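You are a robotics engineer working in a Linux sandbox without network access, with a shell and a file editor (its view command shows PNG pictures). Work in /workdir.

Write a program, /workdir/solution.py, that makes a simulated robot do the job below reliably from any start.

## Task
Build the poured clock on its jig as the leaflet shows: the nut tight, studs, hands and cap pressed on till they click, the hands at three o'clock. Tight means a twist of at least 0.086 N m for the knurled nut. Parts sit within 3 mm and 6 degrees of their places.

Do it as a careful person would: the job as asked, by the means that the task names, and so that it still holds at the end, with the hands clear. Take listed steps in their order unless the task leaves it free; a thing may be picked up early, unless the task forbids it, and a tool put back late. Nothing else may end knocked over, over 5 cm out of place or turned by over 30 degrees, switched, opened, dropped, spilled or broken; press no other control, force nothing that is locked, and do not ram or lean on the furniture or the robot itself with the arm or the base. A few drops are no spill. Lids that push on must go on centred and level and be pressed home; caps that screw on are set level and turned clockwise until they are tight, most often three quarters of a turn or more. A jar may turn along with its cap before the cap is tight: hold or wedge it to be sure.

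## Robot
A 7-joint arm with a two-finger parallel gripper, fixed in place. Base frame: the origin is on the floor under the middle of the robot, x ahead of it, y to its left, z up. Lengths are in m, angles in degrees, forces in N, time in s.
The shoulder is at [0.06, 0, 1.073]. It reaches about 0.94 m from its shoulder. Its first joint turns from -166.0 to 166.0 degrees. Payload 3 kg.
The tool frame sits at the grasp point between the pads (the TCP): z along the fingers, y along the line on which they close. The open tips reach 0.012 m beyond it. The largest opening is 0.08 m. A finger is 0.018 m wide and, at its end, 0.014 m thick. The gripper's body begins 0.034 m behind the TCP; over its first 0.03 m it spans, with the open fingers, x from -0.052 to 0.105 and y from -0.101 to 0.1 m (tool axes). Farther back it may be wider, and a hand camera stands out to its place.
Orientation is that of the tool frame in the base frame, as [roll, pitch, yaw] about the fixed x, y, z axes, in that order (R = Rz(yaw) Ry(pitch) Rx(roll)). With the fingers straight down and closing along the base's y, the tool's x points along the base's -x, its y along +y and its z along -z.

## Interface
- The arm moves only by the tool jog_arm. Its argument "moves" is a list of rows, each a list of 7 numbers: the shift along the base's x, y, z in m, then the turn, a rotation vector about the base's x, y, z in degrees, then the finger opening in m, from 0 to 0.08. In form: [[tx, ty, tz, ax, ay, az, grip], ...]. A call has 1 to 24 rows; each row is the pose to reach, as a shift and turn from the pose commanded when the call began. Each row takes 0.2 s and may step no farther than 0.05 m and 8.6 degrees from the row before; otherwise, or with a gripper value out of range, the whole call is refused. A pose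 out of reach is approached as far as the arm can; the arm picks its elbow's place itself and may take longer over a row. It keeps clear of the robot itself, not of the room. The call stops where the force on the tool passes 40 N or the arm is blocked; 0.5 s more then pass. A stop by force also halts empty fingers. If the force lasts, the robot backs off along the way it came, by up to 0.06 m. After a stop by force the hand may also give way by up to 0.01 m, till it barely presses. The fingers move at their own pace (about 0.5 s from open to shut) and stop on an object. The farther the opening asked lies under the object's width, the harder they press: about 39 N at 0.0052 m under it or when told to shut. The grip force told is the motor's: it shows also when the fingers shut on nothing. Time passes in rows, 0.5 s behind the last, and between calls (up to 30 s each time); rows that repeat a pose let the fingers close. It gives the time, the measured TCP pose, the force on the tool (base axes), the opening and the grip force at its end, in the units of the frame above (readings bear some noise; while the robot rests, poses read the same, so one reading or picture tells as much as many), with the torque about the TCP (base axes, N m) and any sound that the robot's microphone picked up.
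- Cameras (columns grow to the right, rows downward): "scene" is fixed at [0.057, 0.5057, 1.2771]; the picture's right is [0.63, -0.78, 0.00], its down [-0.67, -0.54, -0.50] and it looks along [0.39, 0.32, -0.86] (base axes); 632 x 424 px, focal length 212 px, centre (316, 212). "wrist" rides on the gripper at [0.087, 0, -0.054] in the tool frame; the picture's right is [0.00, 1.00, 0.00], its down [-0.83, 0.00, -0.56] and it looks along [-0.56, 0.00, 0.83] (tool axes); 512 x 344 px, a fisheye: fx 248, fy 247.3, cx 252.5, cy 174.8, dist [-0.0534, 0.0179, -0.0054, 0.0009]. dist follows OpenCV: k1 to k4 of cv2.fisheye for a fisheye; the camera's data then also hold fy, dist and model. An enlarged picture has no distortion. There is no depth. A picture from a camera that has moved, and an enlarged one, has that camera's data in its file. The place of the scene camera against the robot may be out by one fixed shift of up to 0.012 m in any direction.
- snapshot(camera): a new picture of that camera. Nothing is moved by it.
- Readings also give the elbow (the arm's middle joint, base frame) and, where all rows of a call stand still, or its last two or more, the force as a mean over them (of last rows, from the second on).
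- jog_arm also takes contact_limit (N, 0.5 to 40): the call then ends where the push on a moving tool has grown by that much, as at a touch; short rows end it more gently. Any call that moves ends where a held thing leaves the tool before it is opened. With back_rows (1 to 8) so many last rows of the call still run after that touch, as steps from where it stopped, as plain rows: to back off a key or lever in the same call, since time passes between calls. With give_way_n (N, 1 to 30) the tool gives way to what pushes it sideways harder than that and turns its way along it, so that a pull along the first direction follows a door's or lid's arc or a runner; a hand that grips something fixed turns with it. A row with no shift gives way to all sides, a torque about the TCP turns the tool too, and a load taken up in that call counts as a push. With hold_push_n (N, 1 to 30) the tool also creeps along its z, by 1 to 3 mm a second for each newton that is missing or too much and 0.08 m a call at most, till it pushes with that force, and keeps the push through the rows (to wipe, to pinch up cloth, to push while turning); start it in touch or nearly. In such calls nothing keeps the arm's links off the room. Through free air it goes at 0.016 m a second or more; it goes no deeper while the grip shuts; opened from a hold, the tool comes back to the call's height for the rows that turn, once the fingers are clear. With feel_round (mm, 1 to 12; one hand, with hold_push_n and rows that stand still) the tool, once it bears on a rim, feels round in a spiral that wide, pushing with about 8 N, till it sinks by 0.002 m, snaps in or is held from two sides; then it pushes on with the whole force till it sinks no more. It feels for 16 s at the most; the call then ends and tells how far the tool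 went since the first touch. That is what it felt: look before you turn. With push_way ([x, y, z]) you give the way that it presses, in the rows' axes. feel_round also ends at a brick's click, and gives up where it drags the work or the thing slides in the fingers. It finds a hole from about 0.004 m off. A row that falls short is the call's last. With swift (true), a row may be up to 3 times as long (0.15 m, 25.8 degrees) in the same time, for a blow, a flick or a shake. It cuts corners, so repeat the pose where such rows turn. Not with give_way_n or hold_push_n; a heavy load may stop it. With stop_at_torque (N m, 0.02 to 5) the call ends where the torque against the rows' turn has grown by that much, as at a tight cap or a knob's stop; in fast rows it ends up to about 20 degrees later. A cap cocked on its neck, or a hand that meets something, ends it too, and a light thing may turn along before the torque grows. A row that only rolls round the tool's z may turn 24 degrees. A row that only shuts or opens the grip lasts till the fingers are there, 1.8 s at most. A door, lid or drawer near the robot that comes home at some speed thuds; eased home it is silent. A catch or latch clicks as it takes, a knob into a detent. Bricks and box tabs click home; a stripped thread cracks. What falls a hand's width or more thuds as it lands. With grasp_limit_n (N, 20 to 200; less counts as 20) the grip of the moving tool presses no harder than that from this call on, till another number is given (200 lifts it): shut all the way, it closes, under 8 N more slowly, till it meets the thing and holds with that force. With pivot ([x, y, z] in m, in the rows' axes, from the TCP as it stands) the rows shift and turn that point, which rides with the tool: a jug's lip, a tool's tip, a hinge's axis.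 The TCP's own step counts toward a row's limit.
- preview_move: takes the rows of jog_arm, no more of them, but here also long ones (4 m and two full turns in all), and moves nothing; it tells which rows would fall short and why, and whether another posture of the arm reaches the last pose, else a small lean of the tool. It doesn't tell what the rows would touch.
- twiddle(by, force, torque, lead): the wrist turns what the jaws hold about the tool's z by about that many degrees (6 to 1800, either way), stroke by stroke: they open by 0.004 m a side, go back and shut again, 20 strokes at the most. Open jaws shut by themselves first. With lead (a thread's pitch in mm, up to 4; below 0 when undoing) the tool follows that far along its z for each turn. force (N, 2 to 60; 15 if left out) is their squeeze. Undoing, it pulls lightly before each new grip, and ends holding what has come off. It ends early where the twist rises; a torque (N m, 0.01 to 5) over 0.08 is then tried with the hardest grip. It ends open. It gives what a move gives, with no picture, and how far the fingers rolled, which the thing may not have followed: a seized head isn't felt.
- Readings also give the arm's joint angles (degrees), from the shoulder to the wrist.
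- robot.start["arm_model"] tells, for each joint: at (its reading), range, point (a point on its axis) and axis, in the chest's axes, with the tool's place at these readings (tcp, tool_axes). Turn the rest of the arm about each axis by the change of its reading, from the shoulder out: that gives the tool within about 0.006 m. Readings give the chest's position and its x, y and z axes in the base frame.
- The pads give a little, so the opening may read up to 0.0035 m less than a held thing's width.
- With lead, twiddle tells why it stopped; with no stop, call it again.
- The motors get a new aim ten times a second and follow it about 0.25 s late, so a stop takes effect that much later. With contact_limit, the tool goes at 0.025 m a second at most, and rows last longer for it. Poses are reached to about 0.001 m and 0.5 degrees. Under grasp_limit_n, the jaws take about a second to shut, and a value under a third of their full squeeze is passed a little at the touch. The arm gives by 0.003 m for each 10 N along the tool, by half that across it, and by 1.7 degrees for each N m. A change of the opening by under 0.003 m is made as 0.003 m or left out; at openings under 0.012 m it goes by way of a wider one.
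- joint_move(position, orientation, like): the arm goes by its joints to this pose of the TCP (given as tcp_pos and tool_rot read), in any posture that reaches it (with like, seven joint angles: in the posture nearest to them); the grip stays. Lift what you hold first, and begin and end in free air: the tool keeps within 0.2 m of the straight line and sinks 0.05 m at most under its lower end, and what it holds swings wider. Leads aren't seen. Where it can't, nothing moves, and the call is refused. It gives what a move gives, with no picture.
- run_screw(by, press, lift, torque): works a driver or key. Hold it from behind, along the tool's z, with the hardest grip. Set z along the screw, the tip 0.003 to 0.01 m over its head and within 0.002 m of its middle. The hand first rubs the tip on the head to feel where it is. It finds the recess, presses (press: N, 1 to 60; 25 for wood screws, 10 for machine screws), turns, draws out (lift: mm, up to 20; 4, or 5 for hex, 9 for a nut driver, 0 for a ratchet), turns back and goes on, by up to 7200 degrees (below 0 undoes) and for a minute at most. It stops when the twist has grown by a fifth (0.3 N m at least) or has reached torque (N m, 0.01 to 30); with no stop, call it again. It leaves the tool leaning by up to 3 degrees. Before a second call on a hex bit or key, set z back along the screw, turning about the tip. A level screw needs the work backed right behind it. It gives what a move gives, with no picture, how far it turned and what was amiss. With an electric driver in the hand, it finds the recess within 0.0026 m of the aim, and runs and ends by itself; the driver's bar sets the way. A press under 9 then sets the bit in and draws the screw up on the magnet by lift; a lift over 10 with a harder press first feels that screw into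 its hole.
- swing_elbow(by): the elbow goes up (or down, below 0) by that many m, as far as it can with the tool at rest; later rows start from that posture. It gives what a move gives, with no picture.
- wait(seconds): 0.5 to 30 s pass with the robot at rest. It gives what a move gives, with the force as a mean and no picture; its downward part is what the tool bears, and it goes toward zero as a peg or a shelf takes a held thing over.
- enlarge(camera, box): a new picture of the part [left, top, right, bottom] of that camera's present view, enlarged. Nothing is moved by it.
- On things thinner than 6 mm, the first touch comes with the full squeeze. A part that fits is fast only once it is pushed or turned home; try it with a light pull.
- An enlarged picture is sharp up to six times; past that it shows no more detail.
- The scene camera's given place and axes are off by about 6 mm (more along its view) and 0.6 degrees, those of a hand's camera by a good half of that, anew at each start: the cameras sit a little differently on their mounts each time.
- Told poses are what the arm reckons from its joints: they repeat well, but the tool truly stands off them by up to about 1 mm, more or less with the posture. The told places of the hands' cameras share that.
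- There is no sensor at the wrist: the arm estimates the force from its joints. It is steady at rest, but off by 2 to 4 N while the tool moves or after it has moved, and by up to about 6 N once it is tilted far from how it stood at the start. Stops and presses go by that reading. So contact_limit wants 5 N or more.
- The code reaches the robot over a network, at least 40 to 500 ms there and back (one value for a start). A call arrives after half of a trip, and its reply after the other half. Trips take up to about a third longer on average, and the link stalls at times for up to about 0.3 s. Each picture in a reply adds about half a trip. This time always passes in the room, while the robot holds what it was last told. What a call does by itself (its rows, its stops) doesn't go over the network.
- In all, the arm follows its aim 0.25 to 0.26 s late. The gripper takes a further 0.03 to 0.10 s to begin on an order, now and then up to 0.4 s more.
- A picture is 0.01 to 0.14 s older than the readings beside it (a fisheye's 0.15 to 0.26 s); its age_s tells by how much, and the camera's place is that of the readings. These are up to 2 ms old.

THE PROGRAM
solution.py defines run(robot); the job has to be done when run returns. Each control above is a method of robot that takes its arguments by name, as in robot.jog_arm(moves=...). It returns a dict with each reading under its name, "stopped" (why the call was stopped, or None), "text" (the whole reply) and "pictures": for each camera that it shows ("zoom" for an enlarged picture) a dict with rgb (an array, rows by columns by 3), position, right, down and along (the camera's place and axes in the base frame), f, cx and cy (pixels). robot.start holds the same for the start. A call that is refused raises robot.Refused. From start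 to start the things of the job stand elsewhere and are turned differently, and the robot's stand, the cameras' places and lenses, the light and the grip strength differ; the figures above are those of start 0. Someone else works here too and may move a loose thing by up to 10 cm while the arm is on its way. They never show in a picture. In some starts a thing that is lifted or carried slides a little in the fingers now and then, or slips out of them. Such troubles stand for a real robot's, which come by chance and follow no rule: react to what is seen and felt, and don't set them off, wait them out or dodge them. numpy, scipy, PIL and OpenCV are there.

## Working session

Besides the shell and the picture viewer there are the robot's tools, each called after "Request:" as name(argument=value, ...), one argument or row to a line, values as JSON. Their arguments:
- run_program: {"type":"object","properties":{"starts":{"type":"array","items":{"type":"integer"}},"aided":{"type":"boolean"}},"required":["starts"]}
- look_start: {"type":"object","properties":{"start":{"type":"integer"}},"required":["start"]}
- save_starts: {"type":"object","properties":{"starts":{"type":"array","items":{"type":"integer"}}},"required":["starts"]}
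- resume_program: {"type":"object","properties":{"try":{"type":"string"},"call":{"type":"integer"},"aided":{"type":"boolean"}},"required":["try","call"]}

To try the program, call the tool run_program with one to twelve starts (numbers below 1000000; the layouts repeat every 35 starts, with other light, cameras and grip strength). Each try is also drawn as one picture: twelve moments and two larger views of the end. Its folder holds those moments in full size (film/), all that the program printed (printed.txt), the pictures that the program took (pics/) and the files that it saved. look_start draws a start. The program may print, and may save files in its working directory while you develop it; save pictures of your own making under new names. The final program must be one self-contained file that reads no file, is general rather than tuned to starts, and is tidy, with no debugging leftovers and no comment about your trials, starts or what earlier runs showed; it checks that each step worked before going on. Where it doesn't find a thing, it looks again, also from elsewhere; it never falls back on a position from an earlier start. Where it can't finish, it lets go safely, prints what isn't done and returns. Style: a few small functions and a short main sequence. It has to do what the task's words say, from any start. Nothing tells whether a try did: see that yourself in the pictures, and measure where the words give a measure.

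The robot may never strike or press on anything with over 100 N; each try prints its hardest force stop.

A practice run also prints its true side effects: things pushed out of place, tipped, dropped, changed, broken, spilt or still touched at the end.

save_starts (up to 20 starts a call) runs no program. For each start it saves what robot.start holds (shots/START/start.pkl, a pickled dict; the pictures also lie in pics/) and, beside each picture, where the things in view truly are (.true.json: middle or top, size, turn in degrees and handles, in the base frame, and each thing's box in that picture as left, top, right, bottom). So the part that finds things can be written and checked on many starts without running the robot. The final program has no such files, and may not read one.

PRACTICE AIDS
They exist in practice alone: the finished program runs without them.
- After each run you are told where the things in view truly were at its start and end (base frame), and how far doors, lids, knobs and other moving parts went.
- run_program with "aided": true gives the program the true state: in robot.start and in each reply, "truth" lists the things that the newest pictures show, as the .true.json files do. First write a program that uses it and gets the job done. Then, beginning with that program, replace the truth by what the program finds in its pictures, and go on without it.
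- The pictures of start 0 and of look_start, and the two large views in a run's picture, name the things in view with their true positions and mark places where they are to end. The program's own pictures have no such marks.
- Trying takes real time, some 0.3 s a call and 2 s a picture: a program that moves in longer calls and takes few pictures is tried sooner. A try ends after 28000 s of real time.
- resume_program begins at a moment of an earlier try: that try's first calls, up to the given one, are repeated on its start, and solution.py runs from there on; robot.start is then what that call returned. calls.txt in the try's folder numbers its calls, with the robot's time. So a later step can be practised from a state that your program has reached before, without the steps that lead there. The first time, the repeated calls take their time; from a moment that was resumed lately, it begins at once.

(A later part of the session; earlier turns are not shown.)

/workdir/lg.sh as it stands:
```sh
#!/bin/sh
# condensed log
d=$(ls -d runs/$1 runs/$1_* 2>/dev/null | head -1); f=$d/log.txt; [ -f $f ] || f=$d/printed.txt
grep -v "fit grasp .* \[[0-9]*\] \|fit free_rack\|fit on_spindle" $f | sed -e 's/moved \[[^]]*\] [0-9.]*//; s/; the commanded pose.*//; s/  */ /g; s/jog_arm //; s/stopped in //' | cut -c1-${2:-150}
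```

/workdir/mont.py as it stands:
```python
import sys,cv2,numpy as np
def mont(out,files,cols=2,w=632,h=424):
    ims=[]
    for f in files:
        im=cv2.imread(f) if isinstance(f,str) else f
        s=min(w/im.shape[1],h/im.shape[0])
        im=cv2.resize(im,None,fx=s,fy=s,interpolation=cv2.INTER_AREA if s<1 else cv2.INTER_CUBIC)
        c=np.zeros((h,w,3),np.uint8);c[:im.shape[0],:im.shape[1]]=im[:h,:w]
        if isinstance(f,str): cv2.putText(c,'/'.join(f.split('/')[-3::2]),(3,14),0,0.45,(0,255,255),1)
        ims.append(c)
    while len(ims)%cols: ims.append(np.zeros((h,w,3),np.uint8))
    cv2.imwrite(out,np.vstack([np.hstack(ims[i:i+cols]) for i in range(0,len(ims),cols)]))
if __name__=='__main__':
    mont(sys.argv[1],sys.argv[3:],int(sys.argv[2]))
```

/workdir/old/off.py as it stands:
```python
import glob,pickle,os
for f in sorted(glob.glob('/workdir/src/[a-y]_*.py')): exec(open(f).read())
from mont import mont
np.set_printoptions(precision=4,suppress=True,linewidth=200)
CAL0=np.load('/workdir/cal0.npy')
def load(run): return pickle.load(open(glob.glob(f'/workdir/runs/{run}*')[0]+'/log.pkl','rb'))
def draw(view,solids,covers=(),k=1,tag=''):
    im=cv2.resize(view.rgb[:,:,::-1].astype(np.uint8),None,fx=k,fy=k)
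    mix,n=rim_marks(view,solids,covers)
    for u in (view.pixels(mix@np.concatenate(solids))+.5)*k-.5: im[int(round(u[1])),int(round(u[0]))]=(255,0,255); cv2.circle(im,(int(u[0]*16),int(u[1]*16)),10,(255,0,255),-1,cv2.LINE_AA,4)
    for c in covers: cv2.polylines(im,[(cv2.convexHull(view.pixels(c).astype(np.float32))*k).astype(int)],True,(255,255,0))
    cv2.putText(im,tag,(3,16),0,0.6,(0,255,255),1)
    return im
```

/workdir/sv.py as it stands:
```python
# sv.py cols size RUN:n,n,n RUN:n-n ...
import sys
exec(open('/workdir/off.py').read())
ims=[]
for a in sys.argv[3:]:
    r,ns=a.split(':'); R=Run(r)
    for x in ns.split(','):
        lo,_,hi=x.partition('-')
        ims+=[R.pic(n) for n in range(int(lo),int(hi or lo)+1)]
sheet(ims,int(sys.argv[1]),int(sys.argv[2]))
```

View /workdir/pics/m.png

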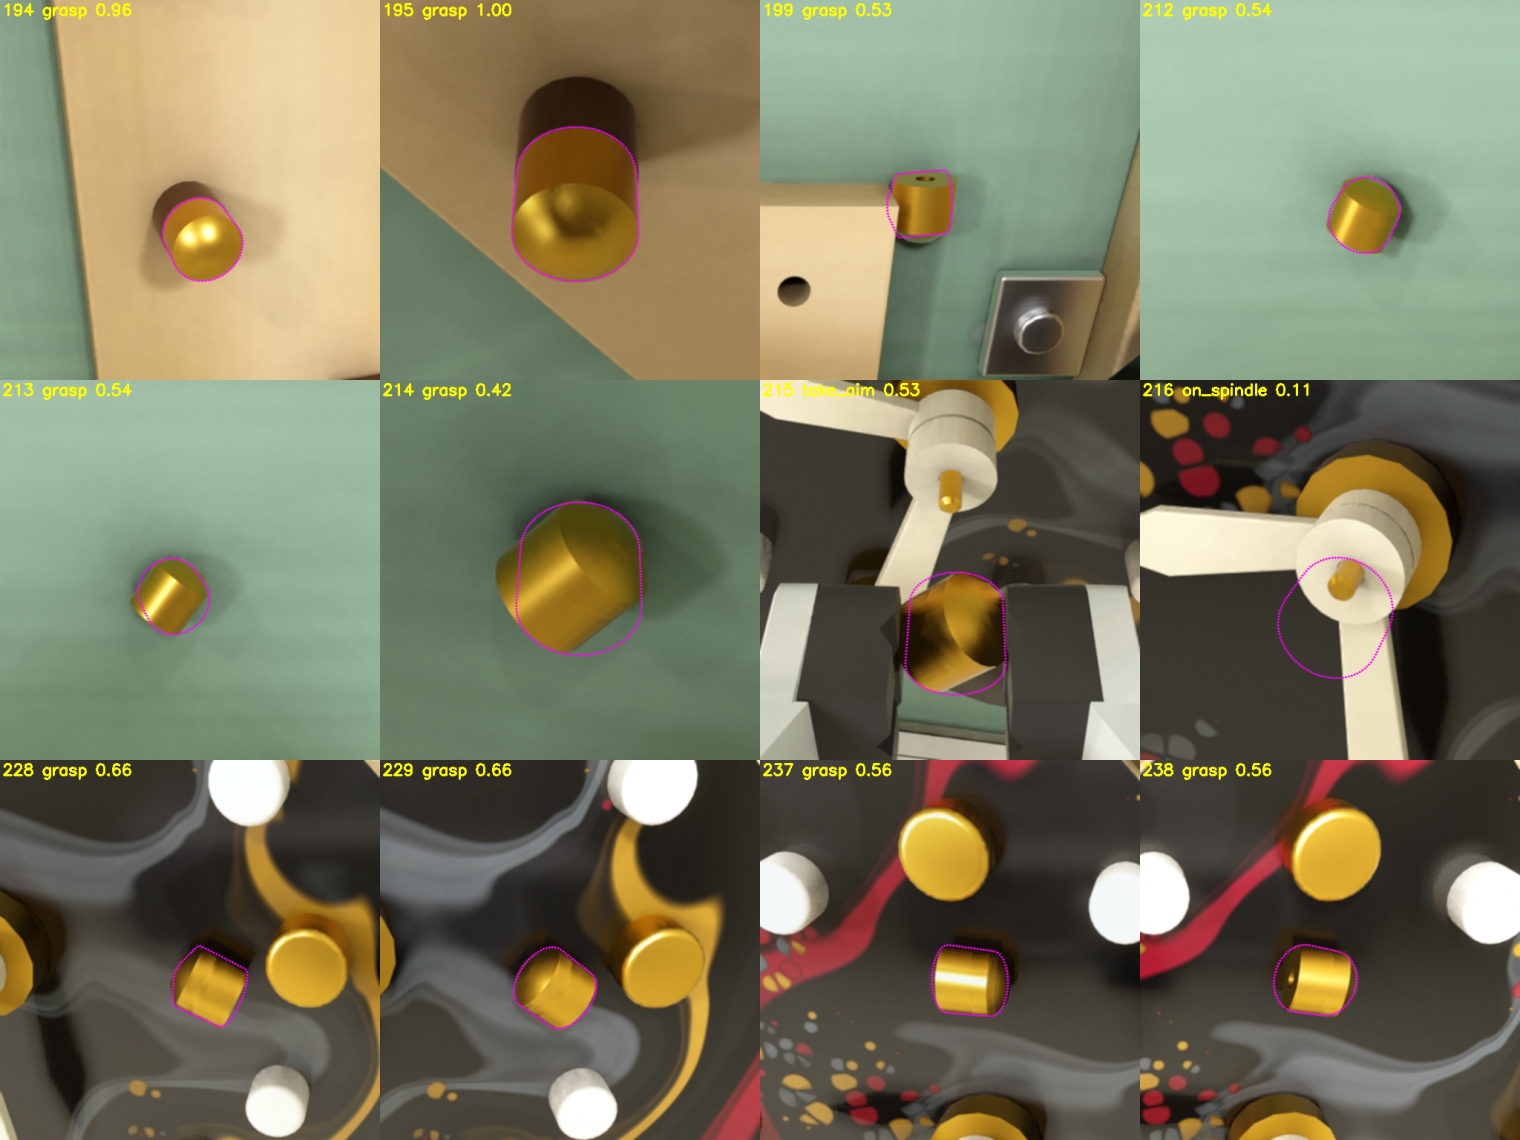

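```bash
cd /workdir && python3 sv.py 4 380 039_start36:198,201,202,203,204,205,206,208,209,210,211,231; cat src/b_see.py
```

```text
# ---------------------------------------------------------------- pictures

def lens(picture, v):
    """Pixels of points that are given in the camera's axes."""
    if picture.get('model') == 'fisheye':
        side = flat(v) + 1e-12
        angle = np.minimum(np.arctan2(side, v[..., 2]), 1.5)
        scale = angle * np.polyval([*picture['dist'][::-1], 1], angle ** 2) / side
    else:
        scale = 1 / np.maximum(v[..., 2], 1e-4)
    focal, middle = [picture['f'], picture.get('fy', picture['f'])], np.array([picture['cx'], picture['cy']])
    return v[..., :2] * scale[..., None] * focal + middle - 0.5


def camera_pose(picture):
    axes = np.array([picture['right'], picture['down'], picture['along']]).T
    return Pose(picture['position'], Rotation.from_matrix(axes).as_matrix())


def table_tones(image):
    """The table is the greenest thing in sight."""
    lit = image[image[..., 2] > 4]
    return np.median(lit[lit[:, 0] < np.percentile(lit[:, 0], 2) + 0.06], axis=0) * [1, 1, 0]


class View:
    """A picture as tones: redness and blueness against the table's colour, and brightness."""

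    def __init__(self, picture, camera, table=None):
        self.picture, self.camera = picture, camera
        red, green, blue = np.log(cv2.GaussianBlur(picture['rgb'].astype(np.float32), (0, 0), 0.6) + 8).transpose(2, 0, 1)
        self.image = np.dstack([red - green, blue - green, green])
        self.table = table_tones(self.image) if table is None else table
        self.image -= self.table

    def pixels(self, points):
        return lens(self.picture, self.camera.inverse() @ points)

    def sample(self, uv):
        return cv2.remap(self.image, uv.astype(np.float32), None, cv2.INTER_LINEAR, borderValue=(0, 0, 4.8)).transpose(2, 0, 1)

    def tones(self, points):
        return self.sample(self.pixels(points))


def ramp(value, zero, one):
    return np.clip((value - zero) / (one - zero), 0, 1)


# For each colour: how well tones suit it, and a measure that drops across a thing's outline.
GOLD = Record(share=lambda r, b, y: ramp(b, -0.3, -0.5) * ramp(y, 3.6, 3.9),
              shade=lambda r, b, y: 0.5 * r - np.maximum(b, -0.6))
WHITE = Record(share=lambda r, b, y: ramp(b - r, -0.32, -0.22) * ramp(r, 0.06, 0.13) * ramp(y, 4.3, 4.6),
               shade=lambda r, b, y: 2 * np.minimum(r, b - r + 0.35) + 0.5 * y)
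CREAM = Record(share=lambda r, b, y: ramp(y + b, 4.6, 4.9) * ramp(r, 0.03, 0.1), shade=lambda r, b, y: y + b)
BLACK = Record(share=lambda r, b, y: ramp(y, 4.6, 4.3) * ramp(r, 0.03, 0.1), shade=lambda r, b, y: -y)
SOOT = Record(share=lambda r, b, y: ramp(y, 4.7, 4.2) * ramp(b - r, -0.35, -0.25) * ramp(r, 0.03, 0.1), shade=BLACK.shade)
DARK = Record(share=lambda r, b, y: ramp(y - ndimage.uniform_filter(y, 15), 0, -0.9), shade=BLACK.shade)
BRIGHT = Record(shade=lambda r, b, y: y)
UNLIKE_OUTSIDE = Record(shade=lambda r, b, y: np.abs(y - y[:, -2:-1]) + 2 * np.abs(r - r[:, -2:-1]))
WOOD = Record(share=lambda r, b, y: ramp(b - r, -0.22, -0.32) * ramp(y, 4.2, 4.5))
NOT_TABLE = Record(share=lambda r, b, y: ramp(np.hypot(r, b), 0.07, 0.14))
WOOD_ON_TABLE = Record(share=lambda *tones: WOOD.share(*tones) + NOT_TABLE.share(*tones) / 2)


class Eye:
    """The camera on the hand."""

    def __init__(self, arm):
        self.arm, self.table = arm, None
        self.optics = arm.robot.start['pictures']['wrist']
        self.told = self.mount = arm.pose.inverse() @ camera_pose(self.optics)

    def enlarge(self, box):
        picture = self.arm.robot.enlarge(camera='wrist', box=[int(b) for b in box])['pictures']['zoom']
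        tool = Pose(self.arm.pose.pos, camera_pose(picture).axes @ self.told.axes.T)
        view = View(picture, tool @ self.mount, self.table)
        self.table, view.tool = view.table, tool
        return view

    def zoom(self, point, radius):
        """An enlarged picture of the surroundings of a point."""
        ring = point + radius * unit(np.arange(0, 360, 30.0))
        uv = lens(self.optics, (self.arm.pose @ self.mount).inverse() @ ring)
        size = np.array(self.optics['rgb'].shape[1::-1])
        middle, half = np.clip((uv.min(0) + uv.max(0)) / 2, 20, size - 20), max(np.ptp(uv, axis=0).max() / 2, 20)
        return self.enlarge(np.clip([middle - half, middle + half], 0, size).ravel())


# ---------------------------------------------------------------- finding shapes

def around(point, radius, step):
    return point + grid((-radius, radius), (-radius, radius), 0, step)


def footprint(kind, axes, step):
    """A kernel that gives 1 where the kind's colour fills its outline from above, and not the margin."""
    margin = round(kind.margin / step)
    half = int(kind.size / step) + margin + 2
    inside = np.zeros((2 * half + 1, 2 * half + 1), np.uint8)
    for value, solids in ((1, kind.solids), (0, kind.holes)):
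        for solid in solids:
            corners = ((solid @ axes.T)[:, :2] / step + half) * 16
            cv2.fillConvexPoly(inside, cv2.convexHull(corners.astype(np.int32)), value, shift=4)
    rim = cv2.dilate(inside, cv2.getStructuringElement(cv2.MORPH_ELLIPSE, (2 * margin + 1,) * 2)) - inside
    return (inside / inside.sum() - rim / rim.sum()).astype(np.float32)


def matches(views, kind, point, radius, step, postures, heights=(0,)):
    """(score, pose) of the places round a point that look like the kind, best first."""
    kernels = np.array([footprint(kind, axes, step) for axes in postures])
    half = kernels.shape[1] // 2
    planes = [around(point + z * UP, radius + half * step, step) for z in heights]
    seen = np.float32([np.mean([kind.colour.share(*view.tones(plane)) for view in views], axis=0) for plane in planes])
    scores = np.stack([fftconvolve(seen, kernel[None, ::-1, ::-1], 'valid', axes=(1, 2)) for kernel in kernels], 1)
    tops, found = scores.max(axis=(0, 1)), []
    for row, column in np.argwhere((tops == ndimage.maximum_filter(tops, 2 * half // 3)) & (tops > 0.25)):
        height, posture = divmod(scores[..., row, column].argmax(), len(postures))
        found.append((tops[row, column], Pose(planes[height][row + half, column + half], postures[posture])))
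    return sorted(found, key=lambda match: -match[0])


def outline(view, solids):
    """Marks along the solids' joint outline in a picture: their weights on all corners, and their normals."""
    pixels = [view.pixels(solid).astype(np.float32) for solid in solids]
    hulls = [cv2.convexHull(uv, returnPoints=False)[:, 0] for uv in pixels]
    firsts = np.cumsum([0] + [len(solid) for solid in solids])
    size = np.array(view.image.shape[1::-1])
    weights, normals = [], []
    for k, (corners, a) in enumerate(zip(pixels, hulls)):
        b = np.roll(a, -1)
        sides = corners[b] - corners[a]
        ends = np.cumsum(flat(sides))
        spots = np.linspace(0, ends[-1], int(np.clip(ends[-1] / 4, 24, 300)), endpoint=False)
        side = np.searchsorted(ends, spots, side='right')
        share = 1 - (ends[side] - spots) / flat(sides)[side]
        uv = corners[a[side]] + share[:, None] * sides[side]
        free = np.all((uv > 3) & (uv < size - 4), axis=1)
        for other in set(range(len(solids))) - {k}:
            hull = pixels[other][hulls[other]]
            free &= [cv2.pointPolygonTest(hull, (x, y), True) < -2 for x, y in uv.tolist()]
        mix = np.zeros((len(spots), firsts[-1]))
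        mix[np.arange(len(spots)), firsts[k] + a[side]] = 1 - share
        mix[np.arange(len(spots)), firsts[k] + b[side]] = share
        weights.append(mix[free])
        normals.append((sides[side] / flat(sides)[side, None] @ [[0, -1], [1, 0]])[free])
    return np.concatenate(weights), np.concatenate(normals)


def trace(view, kind, pose, reach):
    """The edges that a picture shows within reach of the outline of a kind in this pose."""
    mix, normals = outline(view, [pose @ solid for solid in kind.solids])
    if not len(mix):
        return None
    marks = mix @ np.concatenate(kind.solids)
    scale = (view.camera.inverse() @ pose @ marks)[:, 2] / view.picture['f']
    across = np.linspace(-1, 1, 41)
    steps = across * np.maximum(reach / scale, 3)[:, None]
    uv = view.pixels(pose @ marks)
    lines = uv[:, None] + steps[..., None] * normals[:, None]
    strips = [view.sample(lines + shift * normals[:, None, ::-1] * [1, -1]) for shift in (-1.5, 0, 1.5)]
    drop = -ndimage.gaussian_filter1d(kind.colour.shade(*np.mean(strips, axis=0)), 1.5, axis=1, order=1) * (1 - across ** 2 / 2)
    near = np.abs(np.arange(41) - drop.argmax(1)[:, None]) < 5
    peak = np.maximum(drop - drop.max(1, keepdims=True) / 2, 0) * near + 1e-12
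    found = uv + normals * ((peak * steps).sum(1) / peak.sum(1))[:, None]
    return Record(view=view, marks=marks, found=found, pull=normals * scale[:, None], contrast=ramp((drop * near).sum(1), 0, 0.15))


def fit(views, kind, guess, spread, reaches=(0.003, 0.001, 0.0006)):
    """The pose whose outline suits the pictures, and the share of that outline which they show.

    spread tells how far the pose may stray from the guess along and about its own axes. A seventh value
    lets the pictures disagree as they would if the camera were slightly turned on its mount."""
    def pose_in(view, trial):
        return guess.nudged(trial[:6] * spread) + 0.01 * trial[6] * np.cross(UP, view.camera.pos - middle)

    def gaps(trial):
        return np.concatenate([((t.view.pixels(pose_in(t.view, trial) @ t.marks) - t.found) * t.pull).sum(1) for t in traces])

    values, middle = np.zeros(7), np.mean([view.camera.pos for view in views], axis=0)
    for reach in reaches:
        traces = list(filter(None, [trace(view, kind, pose_in(view, values), reach) for view in views]))
        if not traces:
            return guess, 0.0
        contrast, gap, change = np.concatenate([t.contrast for t in traces]), gaps(values), np.zeros(7)
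        slopes = np.array([(gaps(values + d) - gap) * 100 for d in np.eye(7) / 100]).T
        for leeway in reach * np.array([1, 0.5, 0.3, 0.2, 0.15, 0.15]):
            trust = (contrast / (1 + ((gap + slopes @ change) / leeway) ** 2) ** 2)[:, None] * slopes / 0.0005 ** 2
            change = -np.linalg.solve(trust.T @ slopes + np.eye(7), trust.T @ gap + values)
        values = values + change
    pixel = np.concatenate([flat(t.pull) for t in traces])
    return guess.nudged(values[:6] * spread), np.mean(contrast * (np.abs(gaps(values)) < 0.00025 + pixel))


def best(fits):
    return max(fits, key=lambda found: found[1])
```

View /workdir/pics/m.png

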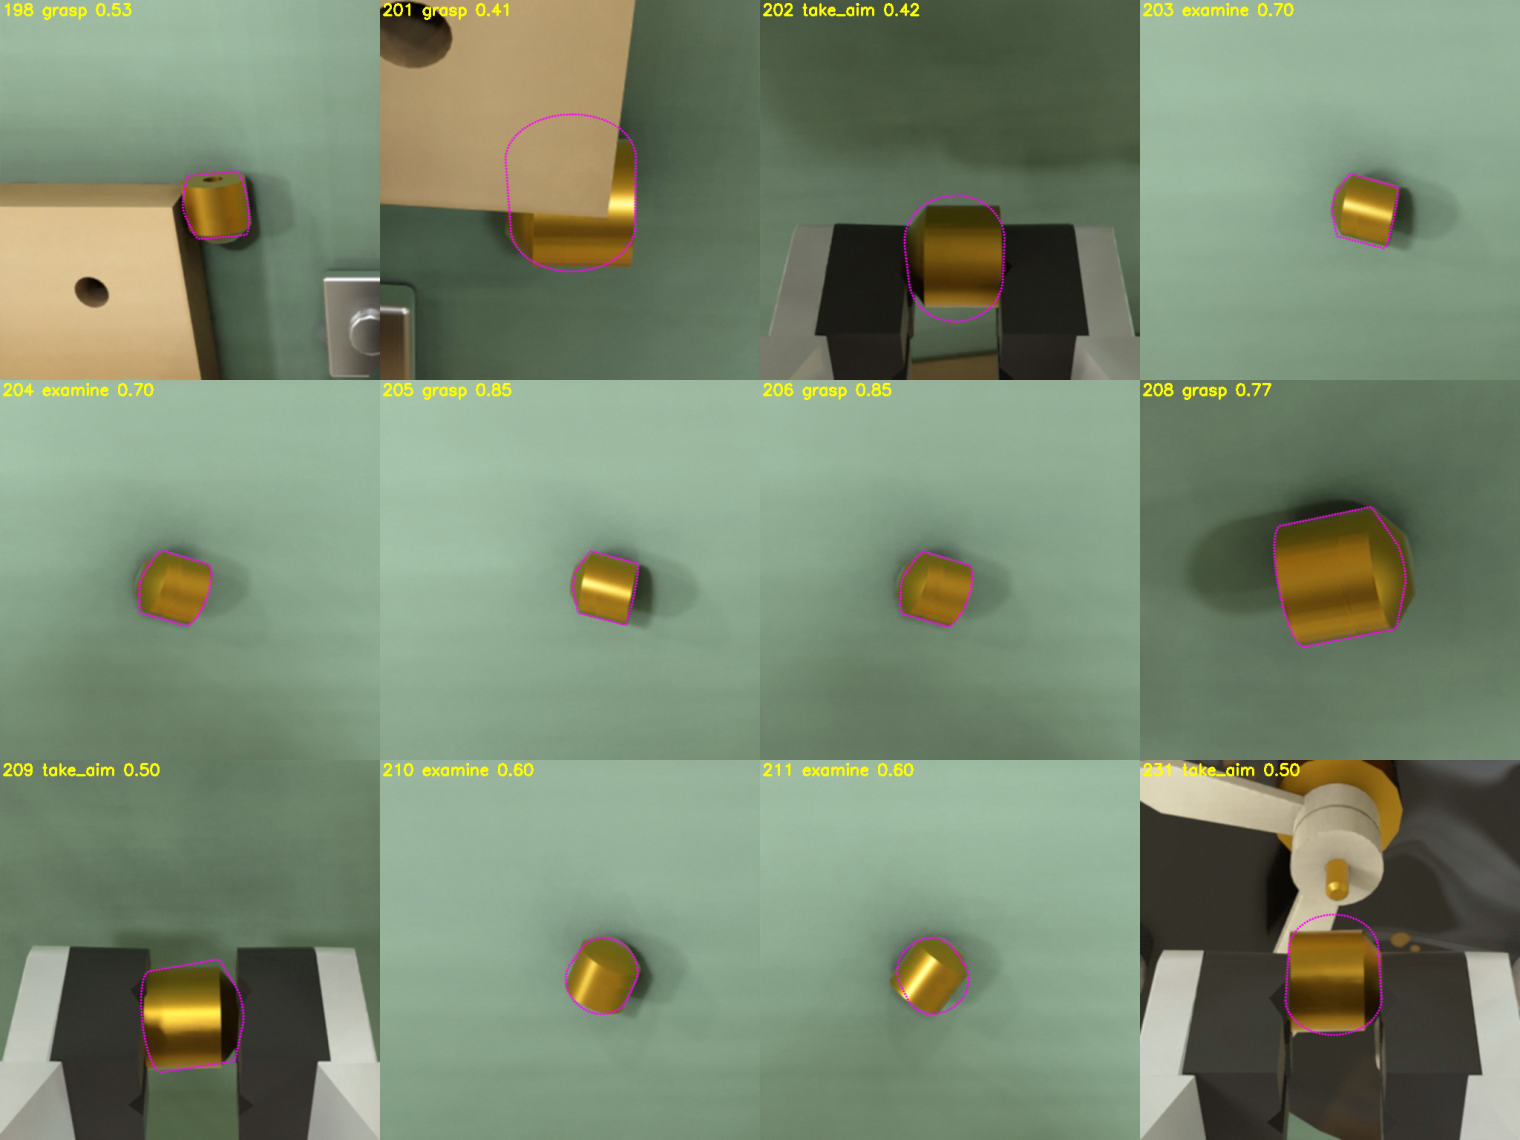

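```bash
cd /workdir; ./lg.sh 039_start23 | awk -F'[][ ]' '$2>=335 && $2<=470' | cut -c1-180 | grep -v ' # ' | head -70
```

```text
[335 711] fit take_aim gold stud [92] [0.1627 0.6006 0.8117] yaw 29.7 tilt 0.2 q 0.75 | true [ 0.3 0.4 -3.7] yaw 81.0 tilt 0 z [0.8, 0.817]
[335 711] fit take_aim ring [92] [0.1615 0.5988 0.785 ] yaw 0.0 tilt 0.0 q 1.00 
[335 711] held [ 0.7368 0.0454 10.4055] w 0.014 21.4 aim-pose [-0.3897 -0.3321 0.2629] [60, 34, 20, 113, -19, 36, 33]
[337 715] lowered: tool-goal [-0.5874 0.024 1.295 ] F [-0.2, -1.8, 2.3]
[341 720] pressed True [ 0.3126 0.424 -2.505 ]
[342 721] == set_stud 1 real 1227 cpu 55
[349 730] fit examine white stud 0 [94, 95] [0.2981 0.4398 0.7579] yaw 0.2 tilt 0.0 q 1.00 | true [-0.1 0.2 -2.9] yaw 17.0 tilt 0 z [0.747, 0.763]
[349 730] grip at [ 0.15 -0.013 0.758] yaw 0 lean 0 shift 0 tips -1.5 w 0.012 clear [20. 10. 9. 25. 57.] over -282
[351 737] fit grasp white stud [94, 95, 96] [0.2978 0.4399 0.7587] yaw 0.2 tilt 0.2 q 0.87 | true [ 0.2 0.1 -3.7] yaw 17.0 tilt 0 z [0.747, 0.763]
[356 748] fit take_aim white stud [97] [0.2613 0.5682 0.8119] yaw 29.9 tilt 0.4 q 0.84 | true [ 0.7 -0.2 -3.9] yaw 43.0 tilt 1 z [0.8, 0.816]
[356 748] fit take_aim ring [97] [0.2609 0.5681 0.785 ] yaw 0.0 tilt 0.0 q 1.00 
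[356 748] held [ 0.1784 -0.012 10.6289] w 0.0108 22.3 aim-pose [-0.1265 -0.0862 -0.0611] [48, 33, 23, 115, -21, 36, 10]
[358 752] lowered: tool-goal [-0.421 0.4078 1.5713] F [0.5, -0.4, 1.4]
[362 756] pressed True [0.079 0.2078 0.3713]
[363 758] == set_stud 2 real 1305 cpu 62
[370 766] fit examine white stud 0 [99, 100] [0.3434 0.4406 0.7591] yaw 0.2 tilt 0.0 q 1.00 | true [-0.4 -0.6 -4.1] yaw 132.0 tilt 0 z [0.747, 0.763]
[370 766] grip at [0.182 0.02 0.759] yaw 0 lean 0 shift 0 tips -1.5 w 0.012 clear [ 5. 15. 12. 49. 76.] over -259
[372 775] fit grasp white stud [99, 100, 101] [0.3438 0.4407 0.7581] yaw 0.3 tilt 0.3 q 0.90 | true [-0.8 -0.7 -3.1] yaw 132.0 tilt 0 z [0.747, 0.763]
[377 789] fit take_aim white stud [102] [0.2598 0.5374 0.8118] yaw 14.8 tilt 0.3 q 0.74 | true [ 0.2 -0.4 -3.8] yaw 147.0 tilt 0 z [0.8, 0.817]
[377 789] fit take_aim ring [102] [0.2602 0.5373 0.785 ] yaw 0.0 tilt 0.0 q 1.00 
[377 789] held [-0.0067 0.068 10.1096] w 0.0108 22.0 aim-pose [-0.3643 -0.3099 0.1733] [47, 29, 22, 121, -19, 33, 22]
[379 792] lowered: tool-goal [-0.5694 0.3809 1.0903] F [0.6, -0.4, 3.9]
[383 797] pressed True [-0.5694 0.0809 -1.9097]
[384 798] == set_stud 4 real 1378 cpu 70
[391 806] fit examine white stud 0 [104, 105] [0.3669 0.4169 0.7589] yaw -0.1 tilt 0.0 q 1.00 | true [ 0.1 0.1 -3.9] yaw 127.0 tilt 0 z [0.747, 0.763]
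[391 806] grip at [0.215 0.02 0.759] yaw 30 lean 0 shift 0 tips -1.5 w 0.012 clear [ 9. 15. 19. 49. 75.] over -265
[393 815] fit grasp white stud [104, 105, 106] [0.3668 0.4169 0.7588] yaw -0.1 tilt 0.1 q 1.00 | true [ 0.2 0.1 -3.8] yaw 127.0 tilt 0 z [0.747, 0.763
[398 825] fit take_aim white stud [107] [0.2151 0.4973 0.8115] yaw -14.8 tilt 0.2 q 0.85 | true [-0.1 -0.3 -3.5] yaw 112.0 tilt 0 z [0.8, 0.816]
[398 825] fit take_aim ring [107] [0.215 0.4965 0.785 ] yaw 0.0 tilt 0.0 q 1.00 
[398 825] held [-0.3899 0.0806 10.2724] w 0.011 22.5 aim-pose [-0.3318 -0.3263 0.0907] [47, 23, 24, 132, -19, 27, 26]
[400 829] lowered: tool-goal [0.2913 0.5208 1.5285] F [-0.7, -0.9, -0.3]
[403 832] pressed True [ 0.0913 -0.0792 0.1285]
[404 834] == set_stud 5 real 1428 cpu 77
[411 842] fit examine white stud 0 [109, 110] [0.3741 0.3912 0.7608] yaw -31.8 tilt 85.0 q 0.77 | true [ 3.9 0.8 -0.8] yaw 96.0 tilt 90 z [0.752, 0.76
[411 842] fit examine white stud 90 [109, 110] [0.3738 0.3911 0.7611] yaw 4.9 tilt 0.0 q 0.95 | true [ 4.2 0.9 -1.1] yaw 96.0 tilt 90 z [0.752, 0.768]
[411 842] fit examine white stud 57 [109, 110] [0.3748 0.3913 0.7609] yaw 9.8 tilt 0.0 q 0.57 | true [ 3.2 0.7 -0.9] yaw 96.0 tilt 90 z [0.752, 0.768]
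[411 842] == stand_up real 1441 cpu 80
[419 852] grip at [0.238 0.006 0.761] yaw -10 lean 0 shift 2 tips -4.0 w 0.0145 clear [107. 93. 30. 107. 76.] over -279
[421 855] fit grasp white stud(90) [109, 110, 115] [0.374 0.3912 0.7607] yaw 5.6 tilt 0.4 q 0.98 | true [ 4. 0.8 -0.7] yaw 96.0 tilt 90 z [0.752, 0.76
[427 868] fit take_aim white stud(90) [116] [0.0778 0.4321 0.7606] yaw 30.0 tilt 0.3 q 0.79 | true [ 3.2 1.9 -0.6] yaw 119.0 tilt 91 z [0.752, 0.769]
[427 868] held [ 1.8204 -0.095 8.1692] w 0.0138 21.7 aim-pose [-0.3229 -0.3701 0.1926] [64, 23, 18, 146, -31, 14, 51]
[429 871] lowered: tool-goal [0.181 0.4313 0.6321] F [-0.3, 0.2, 0.7]
[435 877] fit examine white stud 0 [117, 118] [0.0786 0.4332 0.7451] yaw -0.0 tilt 0.0 q 0.59 | true [2.4 0.8 0.9] yaw 120.0 tilt 90 z [0.738, 0.754]
[435 877] fit examine white stud 90 [117, 118] [0.0776 0.4325 0.7458] yaw 29.9 tilt 0.0 q 0.94 | true [3.4 1.5 0.2] yaw 120.0 tilt 90 z [0.738, 0.754]
[435 877] fit examine white stud 57 [117, 118] [0.0782 0.433 0.7463] yaw 29.8 tilt 0.0 q 0.66 | true [ 2.8 1. -0.3] yaw 120.0 tilt 90 z [0.738, 0.754]
[435 877] grip at [-0. -0.174 0.746] yaw 165 lean 47 shift -2 tips 0.6 w 0.012 clear [ 40. 51. 70. 77. 135.] over -370
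[438 886] fit grasp white stud(90) [117, 118, 119] [0.0776 0.4326 0.7457] yaw 29.9 tilt 0.2 q 0.83 | true [3.4 1.4 0.3] yaw 120.0 tilt 90 z [0.738, 0.
[444 900] fit take_aim white stud(90) [120] [0.2998 0.4435 0.7801] yaw -134.8 tilt 73.2 q 0.66 | true [-0.8 -1.5 -3.1] yaw -11.0 tilt 17 z [0.767, 0.7
[444 900] held [-2.4988 0.1523 11.8594] w 0.0108 21.9 aim-pose [ 0.1238 -0.3672 0.1095] [29, 28, 26, 134, -114, 15, 116]
[446 904] lowered: tool-goal [-0.0728 0.3988 0.3384] F [-0.3, 0.1, 0.5]
[452 910] fit examine white stud 0 [121, 122] [0.2975 0.4404 0.7585] yaw -0.1 tilt 0.0 q 0.97 | true [-0.5 -0.4 -3.5] yaw -10.0 tilt 0 z [0.747, 0.763
[452 910] grip at [ 0.149 -0.013 0.759] yaw 15 lean 0 shift 0 tips -1.5 w 0.012 clear [19. 11. 10. 26. 53.] over -281
[454 916] fit grasp white stud [121, 122, 123] [0.2975 0.4403 0.7585] yaw -0.4 tilt 0.1 q 0.99 | true [-0.5 -0.3 -3.5] yaw -10.0 tilt 0 z [0.747, 0.76
[459 927] fit take_aim white stud [124] [0.1834 0.4986 0.812 ] yaw 120.1 tilt 0.3 q 0.88 | true [ 0.6 0.4 -4. ] yaw 111.0 tilt 0 z [0.8, 0.817]
[459 927] fit take_aim ring [124] [0.1842 0.4975 0.785 ] yaw 0.0 tilt 0.0 q 1.00 
[459 927] held [-0.0288 0.0448 10.2213] w 0.0108 21.2 aim-pose [ 0.3488 -0.0479 -0.2004] [9, 48, 65, 129, -65, 48, -62]
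[461 930] lowered: tool-goal [ 0.29 -0.3022 1.1786] F [-0.4, 0.5, 1.0]
[464 934] pressed True [ 0.19 0.0978 -0.1214]
[465 935] == set_stud 7 real 1558 cpu 88
[469 944] straighten [5.7, 33.8, 53.1, 89.2, -21.9, 90.5, 16.9] [46.0, 23.2, 1.3, 90.1, 0.2, 86.9, 1.7]
```

```bash
cd /workdir && ./lg.sh 039_start23 | awk -F'[][ ]' '$2>=465' | cut -c1-170 | grep -v ' # ' | grep -v 'take_aim\|held\|lowered' | head -70; ./lg.sh 039_start23 | awk -F'[][ ]' '$2<=100' | cut -c1-170 | grep 'white\|!!\|=='; cat off.py | head -50
```

```text
[465 935] == set_stud 7 real 1558 cpu 88
[469 944] straighten [5.7, 33.8, 53.1, 89.2, -21.9, 90.5, 16.9] [46.0, 23.2, 1.3, 90.1, 0.2, 86.9, 1.7]
[473 948] fit examine white stud 0 [126, 127] [0.3789 0.5104 0.752 ] yaw 0.1 tilt 0.0 q 1.00 | true [ 0.1 -0.4 -4. ] yaw -44.0 tilt 0 z [0.74, 0.756]
[473 948] fit examine white stud 57 [126, 127] [0.3792 0.5105 0.7511] yaw 89.4 tilt 0.0 q 0.64 | true [-0.2 -0.5 -3.1] yaw -44.0 tilt 0 z [0.74, 0.756
[473 948] grip at [0.157 0.094 0.752] yaw 15 lean 0 shift 0 tips -1.5 w 0.012 clear [ 8. 16. 10. 37. 68.] over -181
[475 955] fit grasp white stud [126, 127, 128] [0.379 0.5104 0.7516] yaw -0.3 tilt 0.4 q 0.98 | true [-0. -0.4 -3.6] yaw -44.0 tilt 0 z [0.74, 0.756]
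[485 972] pressed True [-0.5485 -0.0557 0.0327]
[486 974] == set_stud 8 real 1608 cpu 94
[493 982] fit examine white stud 0 [131, 132] [0.4635 0.2889 0.7627] yaw -0.1 tilt 29.9 q 0.60 
[493 982] fit examine hour hand 0 [131, 132] [0.4638 0.2892 0.7593] yaw 48.1 tilt 0.0 q 0.88 
[493 982] fit examine minute hand 0 [131, 132] [0.4638 0.2892 0.7593] yaw 48.4 tilt 0.0 q 0.97 
[497 988] fit examine white stud 0 [133, 134] [0.3738 0.5773 0.7519] yaw -0.3 tilt 0.0 q 1.00 | true [ 0.2 -0.3 -3.9] yaw -36.0 tilt 0 z [0.74, 0.756]
[497 988] grip at [0.106 0.138 0.752] yaw 15 lean 0 shift 0 tips -1.5 w 0.012 clear [27. 22. 12. 19. 46.] over -127
[499 994] fit grasp white stud [133, 134, 135] [0.3739 0.5771 0.7511] yaw -0.6 tilt 0.4 q 0.88 | true [ 0.1 -0.1 -3.1] yaw -36.0 tilt 0 z [0.74, 0.756
[510 1013] pressed True [ 0.4793 0.2015 -1.4991]
[511 1014] == set_stud 10 real 1664 cpu 100
[522 1026] fit examine white stud 0 [140, 141] [0.4635 0.2891 0.7627] yaw -0.1 tilt 29.1 q 0.60 
[522 1026] fit examine hour hand 0 [140, 141] [0.4638 0.2894 0.7594] yaw 48.2 tilt 0.0 q 0.91 
[522 1026] fit examine minute hand 0 [140, 141] [0.4638 0.2894 0.7594] yaw 48.4 tilt 0.0 q 0.95 
[526 1032] fit examine white stud 0 [142, 143] [0.5359 0.5351 0.752 ] yaw 0.0 tilt 0.0 q 1.00 | true [ 0.1 -0.1 -4. ] yaw 80.0 tilt 0 z [0.74, 0.756]
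[526 1032] grip at [0.251 0.223 0.752] yaw -15 lean 0 shift 0 tips -1.5 w 0.012 clear [104. 90. 30. 83. 51.] over -68
[528 1038] fit grasp white stud [142, 143, 144] [0.536 0.5352 0.7517] yaw 0.5 tilt 0.4 q 1.00 | true [ 0. -0.2 -3.7] yaw 80.0 tilt 0 z [0.74, 0.756]
[540 1060] pressed True [-0.0911 0.4886 -1.0203]
[541 1061] == set_stud 11 real 1731 cpu 107
[548 1069] fit examine white stud 0 [147, 148] [0.464 0.2892 0.7622] yaw -0.1 tilt 30.2 q 0.59 
[548 1069] fit examine hour hand 0 [147, 148] [0.4643 0.2895 0.7584] yaw 48.1 tilt 0.0 q 0.82 
[548 1069] fit examine minute hand 0 [147, 148] [0.4643 0.2894 0.7587] yaw 48.4 tilt 0.0 q 0.89 
[556 1080] fit examine hour hand 0 [151, 152] [0.3947 0.3169 0.7604] yaw -43.2 tilt 0.0 q 0.91 
[556 1080] fit examine minute hand 0 [151, 152] [0.3947 0.3169 0.7606] yaw -44.7 tilt 0.0 q 0.69 
[603 1157] straighten [-54.8, -48.5, 126.4, 67.6, 47.8, 98.2, 31.1] [80.3, 38.0, 19.2, 70.3, 3.7, 85.9, 51.3]
[639 1209] !! set_stud: no white stud was found
[640 1214] == set_stud 11 real 1949 cpu 154
[648 1222] fit examine white stud 0 [196, 197] [0.4639 0.2889 0.7622] yaw -0.0 tilt 30.4 q 0.59 
[648 1222] fit examine hour hand 0 [196, 197] [0.4643 0.2893 0.7584] yaw 48.1 tilt 0.0 q 0.82 
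[648 1222] fit examine minute hand 0 [196, 197] [0.4642 0.2892 0.7587] yaw 48.4 tilt 0.0 q 0.89 
[656 1233] fit examine hour hand 0 [200, 201] [0.3949 0.3171 0.7597] yaw -42.8 tilt 0.0 q 0.93 
[656 1233] fit examine minute hand 0 [200, 201] [0.3949 0.3171 0.7599] yaw -44.2 tilt 0.0 q 0.69 
[705 1314] straighten [-72.8, -53.7, 133.9, 53.3, 47.6, 93.2, 25.4] [78.0, 46.0, 11.7, 56.0, 5.4, 83.8, 39.8]
[747 1366] !! set_stud: no white stud was found
[748 1370] == set_stud 11 real 2183 cpu 199
[756 1378] fit examine white stud 0 [249, 250] [0.4636 0.2891 0.7623] yaw -0.1 tilt 30.0 q 0.61 
[756 1378] fit examine hour hand 0 [249, 250] [0.4639 0.2894 0.7587] yaw 48.1 tilt 0.0 q 0.84 
[756 1378] fit examine minute hand 0 [249, 250] [0.4639 0.2894 0.7589] yaw 48.4 tilt 0.0 q 0.92 
[764 1390] fit examine hour hand 0 [253, 254] [0.3949 0.317 0.7599] yaw -43.0 tilt 0.0 q 0.93 
[815 1466] straighten [-71.6, -54.6, 130.7, 53.6, 50.5, 93.9, 24.6] [77.1, 46.2, 13.2, 56.0, 4.4, 83.9, 40.0]
[863 1528] !! set_stud: no white stud was found
[864 1530] == set_stud 11 real 2392 cpu 240
[872 1539] fit examine white stud 0 [306, 307] [0.4641 0.2892 0.7618] yaw 7.8 tilt 30.4 q 0.58 
[872 1539] fit examine hour hand 0 [306, 307] [0.4645 0.2895 0.7577] yaw 48.2 tilt 0.0 q 0.82 
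[872 1539] fit examine minute hand 0 [306, 307] [0.4644 0.2894 0.7581] yaw 48.4 tilt 0.0 q 0.87 
[880 1550] fit examine hour hand 0 [310, 311] [0.3948 0.3171 0.7601] yaw -43.3 tilt 0.0 q 0.91 
[880 1550] fit examine minute hand 0 [310, 311] [0.3948 0.3173 0.7602] yaw -33.6 tilt 38.8 q 0.62 
[933 1629] straighten [-56.6, -46.6, 130.3, 68.0, 45.0, 96.8, 32.2] [80.0, 37.7, 19.4, 70.8, 3.9, 85.6, 51.3]
[999 1711] !! set_stud: no white stud was found
[1000 1714] == set_stud 11 real 2643 cpu 284
[1008 1722] fit examine hour hand 0 [373, 374] [0.4639 0.2893 0.759 ] yaw 48.1 tilt 0.0 q 0.84 
[1008 1722] fit examine minute hand 0 [373, 374] [0.4639 0.2893 0.7592] yaw 48.4 tilt 0.0 q 0.93 
[1016 1733] fit examine hour hand 0 [377, 378] [0.3949 0.3171 0.7596] yaw -42.7 tilt 0.0 q 0.93 
[1071 1808] straighten [-61.0, -30.4, 115.5, 100.0, 29.9, 88.3, 1.3] [54.9, 15.9, 11.3, 101.6, 4.1, 81.2, 20.1]
[1143 1898] !! set_stud: no white stud was found
[1144 1902] !! Stopped at the stud at 11: set_stud failed again and again. Not done: the stud at 11, finding the spindle, the hour hand, the minute ha
[1146 1905] end real 2896 cpu 331
[0 0] == look_round real 0 cpu 1
[36 48] == seat_movement real 93 cpu 9
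[62 97] == clear_studs real 161 cpu 12
[69 104] fit examine white stud 0 [26, 27] [0.3483 0.6066 0.7516] yaw 0.2 tilt 0.0 q 1.00 | true [-0.3 -0.6 -3.6] yaw 18.0 tilt 0 z [0.74, 0.756]
[77 114] fit grasp white stud [26, 27, 31] [0.3483 0.6067 0.7512] yaw 0.5 tilt 0.4 q 0.99 | true [-0.3 -0.7 -3.2] yaw 18.0 tilt 0 z [0.74, 0.756]
[82 125] fit take_aim white stud [32] [0.2979 0.4397 0.781 ] yaw -0.0 tilt 0.3 q 0.79 | true [ 0.1 -0.7 -3. ] yaw 18.0 tilt 0 z [0.769, 0.786]
import glob,pickle,os,time
for f in sorted(glob.glob('/workdir/src/[a-y]_*.py')): exec(compile(open(f).read(),f,'exec'))
from mont import mont
np.set_printoptions(precision=4,suppress=True,linewidth=200)
def rundir(run): return sorted(glob.glob(f'/workdir/runs/{run}*'),key=len)[0]
def load(run): return pickle.load(open(rundir(run)+'/log.pkl','rb'))
MOUNT0=Pose([0.0866,0,-0.0536],Rotation.from_matrix(np.array([[0.0, -0.827, -0.5622], [1.0, 0.0, 0.0], [0.0, -0.5622, 0.827]])).as_matrix())
def oldview(c,mount=MOUNT0,table=None):
    tool=camera_pose(c)@MOUNT0.inverse(); v=View(c,tool@mount,table); v.tool=tool; return v
def draw(view,kind=None,pose=None,k=1,tag=''):
    im=cv2.resize(view.picture['rgb'][:,:,::-1].astype(np.uint8),None,fx=k,fy=k)
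    if kind and pose:
        S=[pose@s for s in kind.solids]; mix,n=outline(view,S)
        for u in (view.pixels(mix@np.concatenate(S))+.5)*k-.5: cv2.circle(im,(int(u[0]*16),int(u[1]*16)),14,(255,0,255),-1,cv2.LINE_AA,4)
    cv2.putText(im,tag,(3,20),0,0.7,(0,255,255),2)
    return im
def classes(view):
    t=view.image.transpose(2,0,1)
    im=GOLD.share(*t)[...,None]*[0,220,255]+WHITE.share(*t)[...,None]*[255,255,255]+BLACK.share(*t)[...,None]*[255,60,0]+WOOD.share(*t)[...,None]*[0,0,140]
    return np.clip(im,0,255).astype(np.uint8)
def unpickle(path):
    if not os.path.exists(path): return []
    out=[]
    with open(path,'rb') as f:
        while True:
            try: out.append(pickle.load(f))
            except EOFError: return out
class Run:
    def __init__(s,name):
        s.dir=rundir(name); s.raw={v['n']:v for v in unpickle(s.dir+'/views.pkl')}; s.fits=unpickle(s.dir+'/fits.pkl'); s.states=unpickle(s.dir+'/states.pkl')
    def view(s,n):
        r=s.raw[n]; p=dict(r['picture']); p['rgb']=cv2.imdecode(p['rgb'],1); v=View(p,Pose(*r['camera']),r['table']); v.tool=Pose(*r['tool']); v.n=n; v.truth=r['truth']; v.tag=r['tag']; return v
    def bench(s,k=-1):
        st=s.states[k]; P=lambda p:None if p is None else Pose(p[0],np.array(p[1]))
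        b=Bench.__new__(Bench); b.arm=Arm.__new__(Arm); b.arm.things=st['things']; b.jig=P(st['jig']); b.face=P(st['face']); b.spindle=st['spindle']; b.surveys={}; b.eye=Record(mount=P(st['mount']),told=P(st['told'])); return b
    def pic(s,n):
        v=s.view(n); fs=[f for f in s.fits if n in f['views']]
        if not fs: return draw(v,tag=f'{n} {v.tag[:22]}')
        f=fs[-1]; return draw(v,Record(solids=f['solids']),Pose(*f['pose']),tag=f"{n} {f['who'][:14]} {f['q']:.2f}")
def sheet(ims,cols=4,size=400,name='m'):
    ims=[cv2.copyMakeBorder(i,0,max(i.shape[:2])-i.shape[0],0,max(i.shape[:2])-i.shape[1],0) for i in ims]
    ims=[cv2.resize(i,(size,size),interpolation=cv2.INTER_AREA) for i in ims]
    while len(ims)%cols: ims.append(ims[0]*0)
    cv2.imwrite(f'/workdir/pics/{name}.png',np.vstack([np.hstack(ims[i:i+cols]) for i in range(0,len(ims),cols)]))
```

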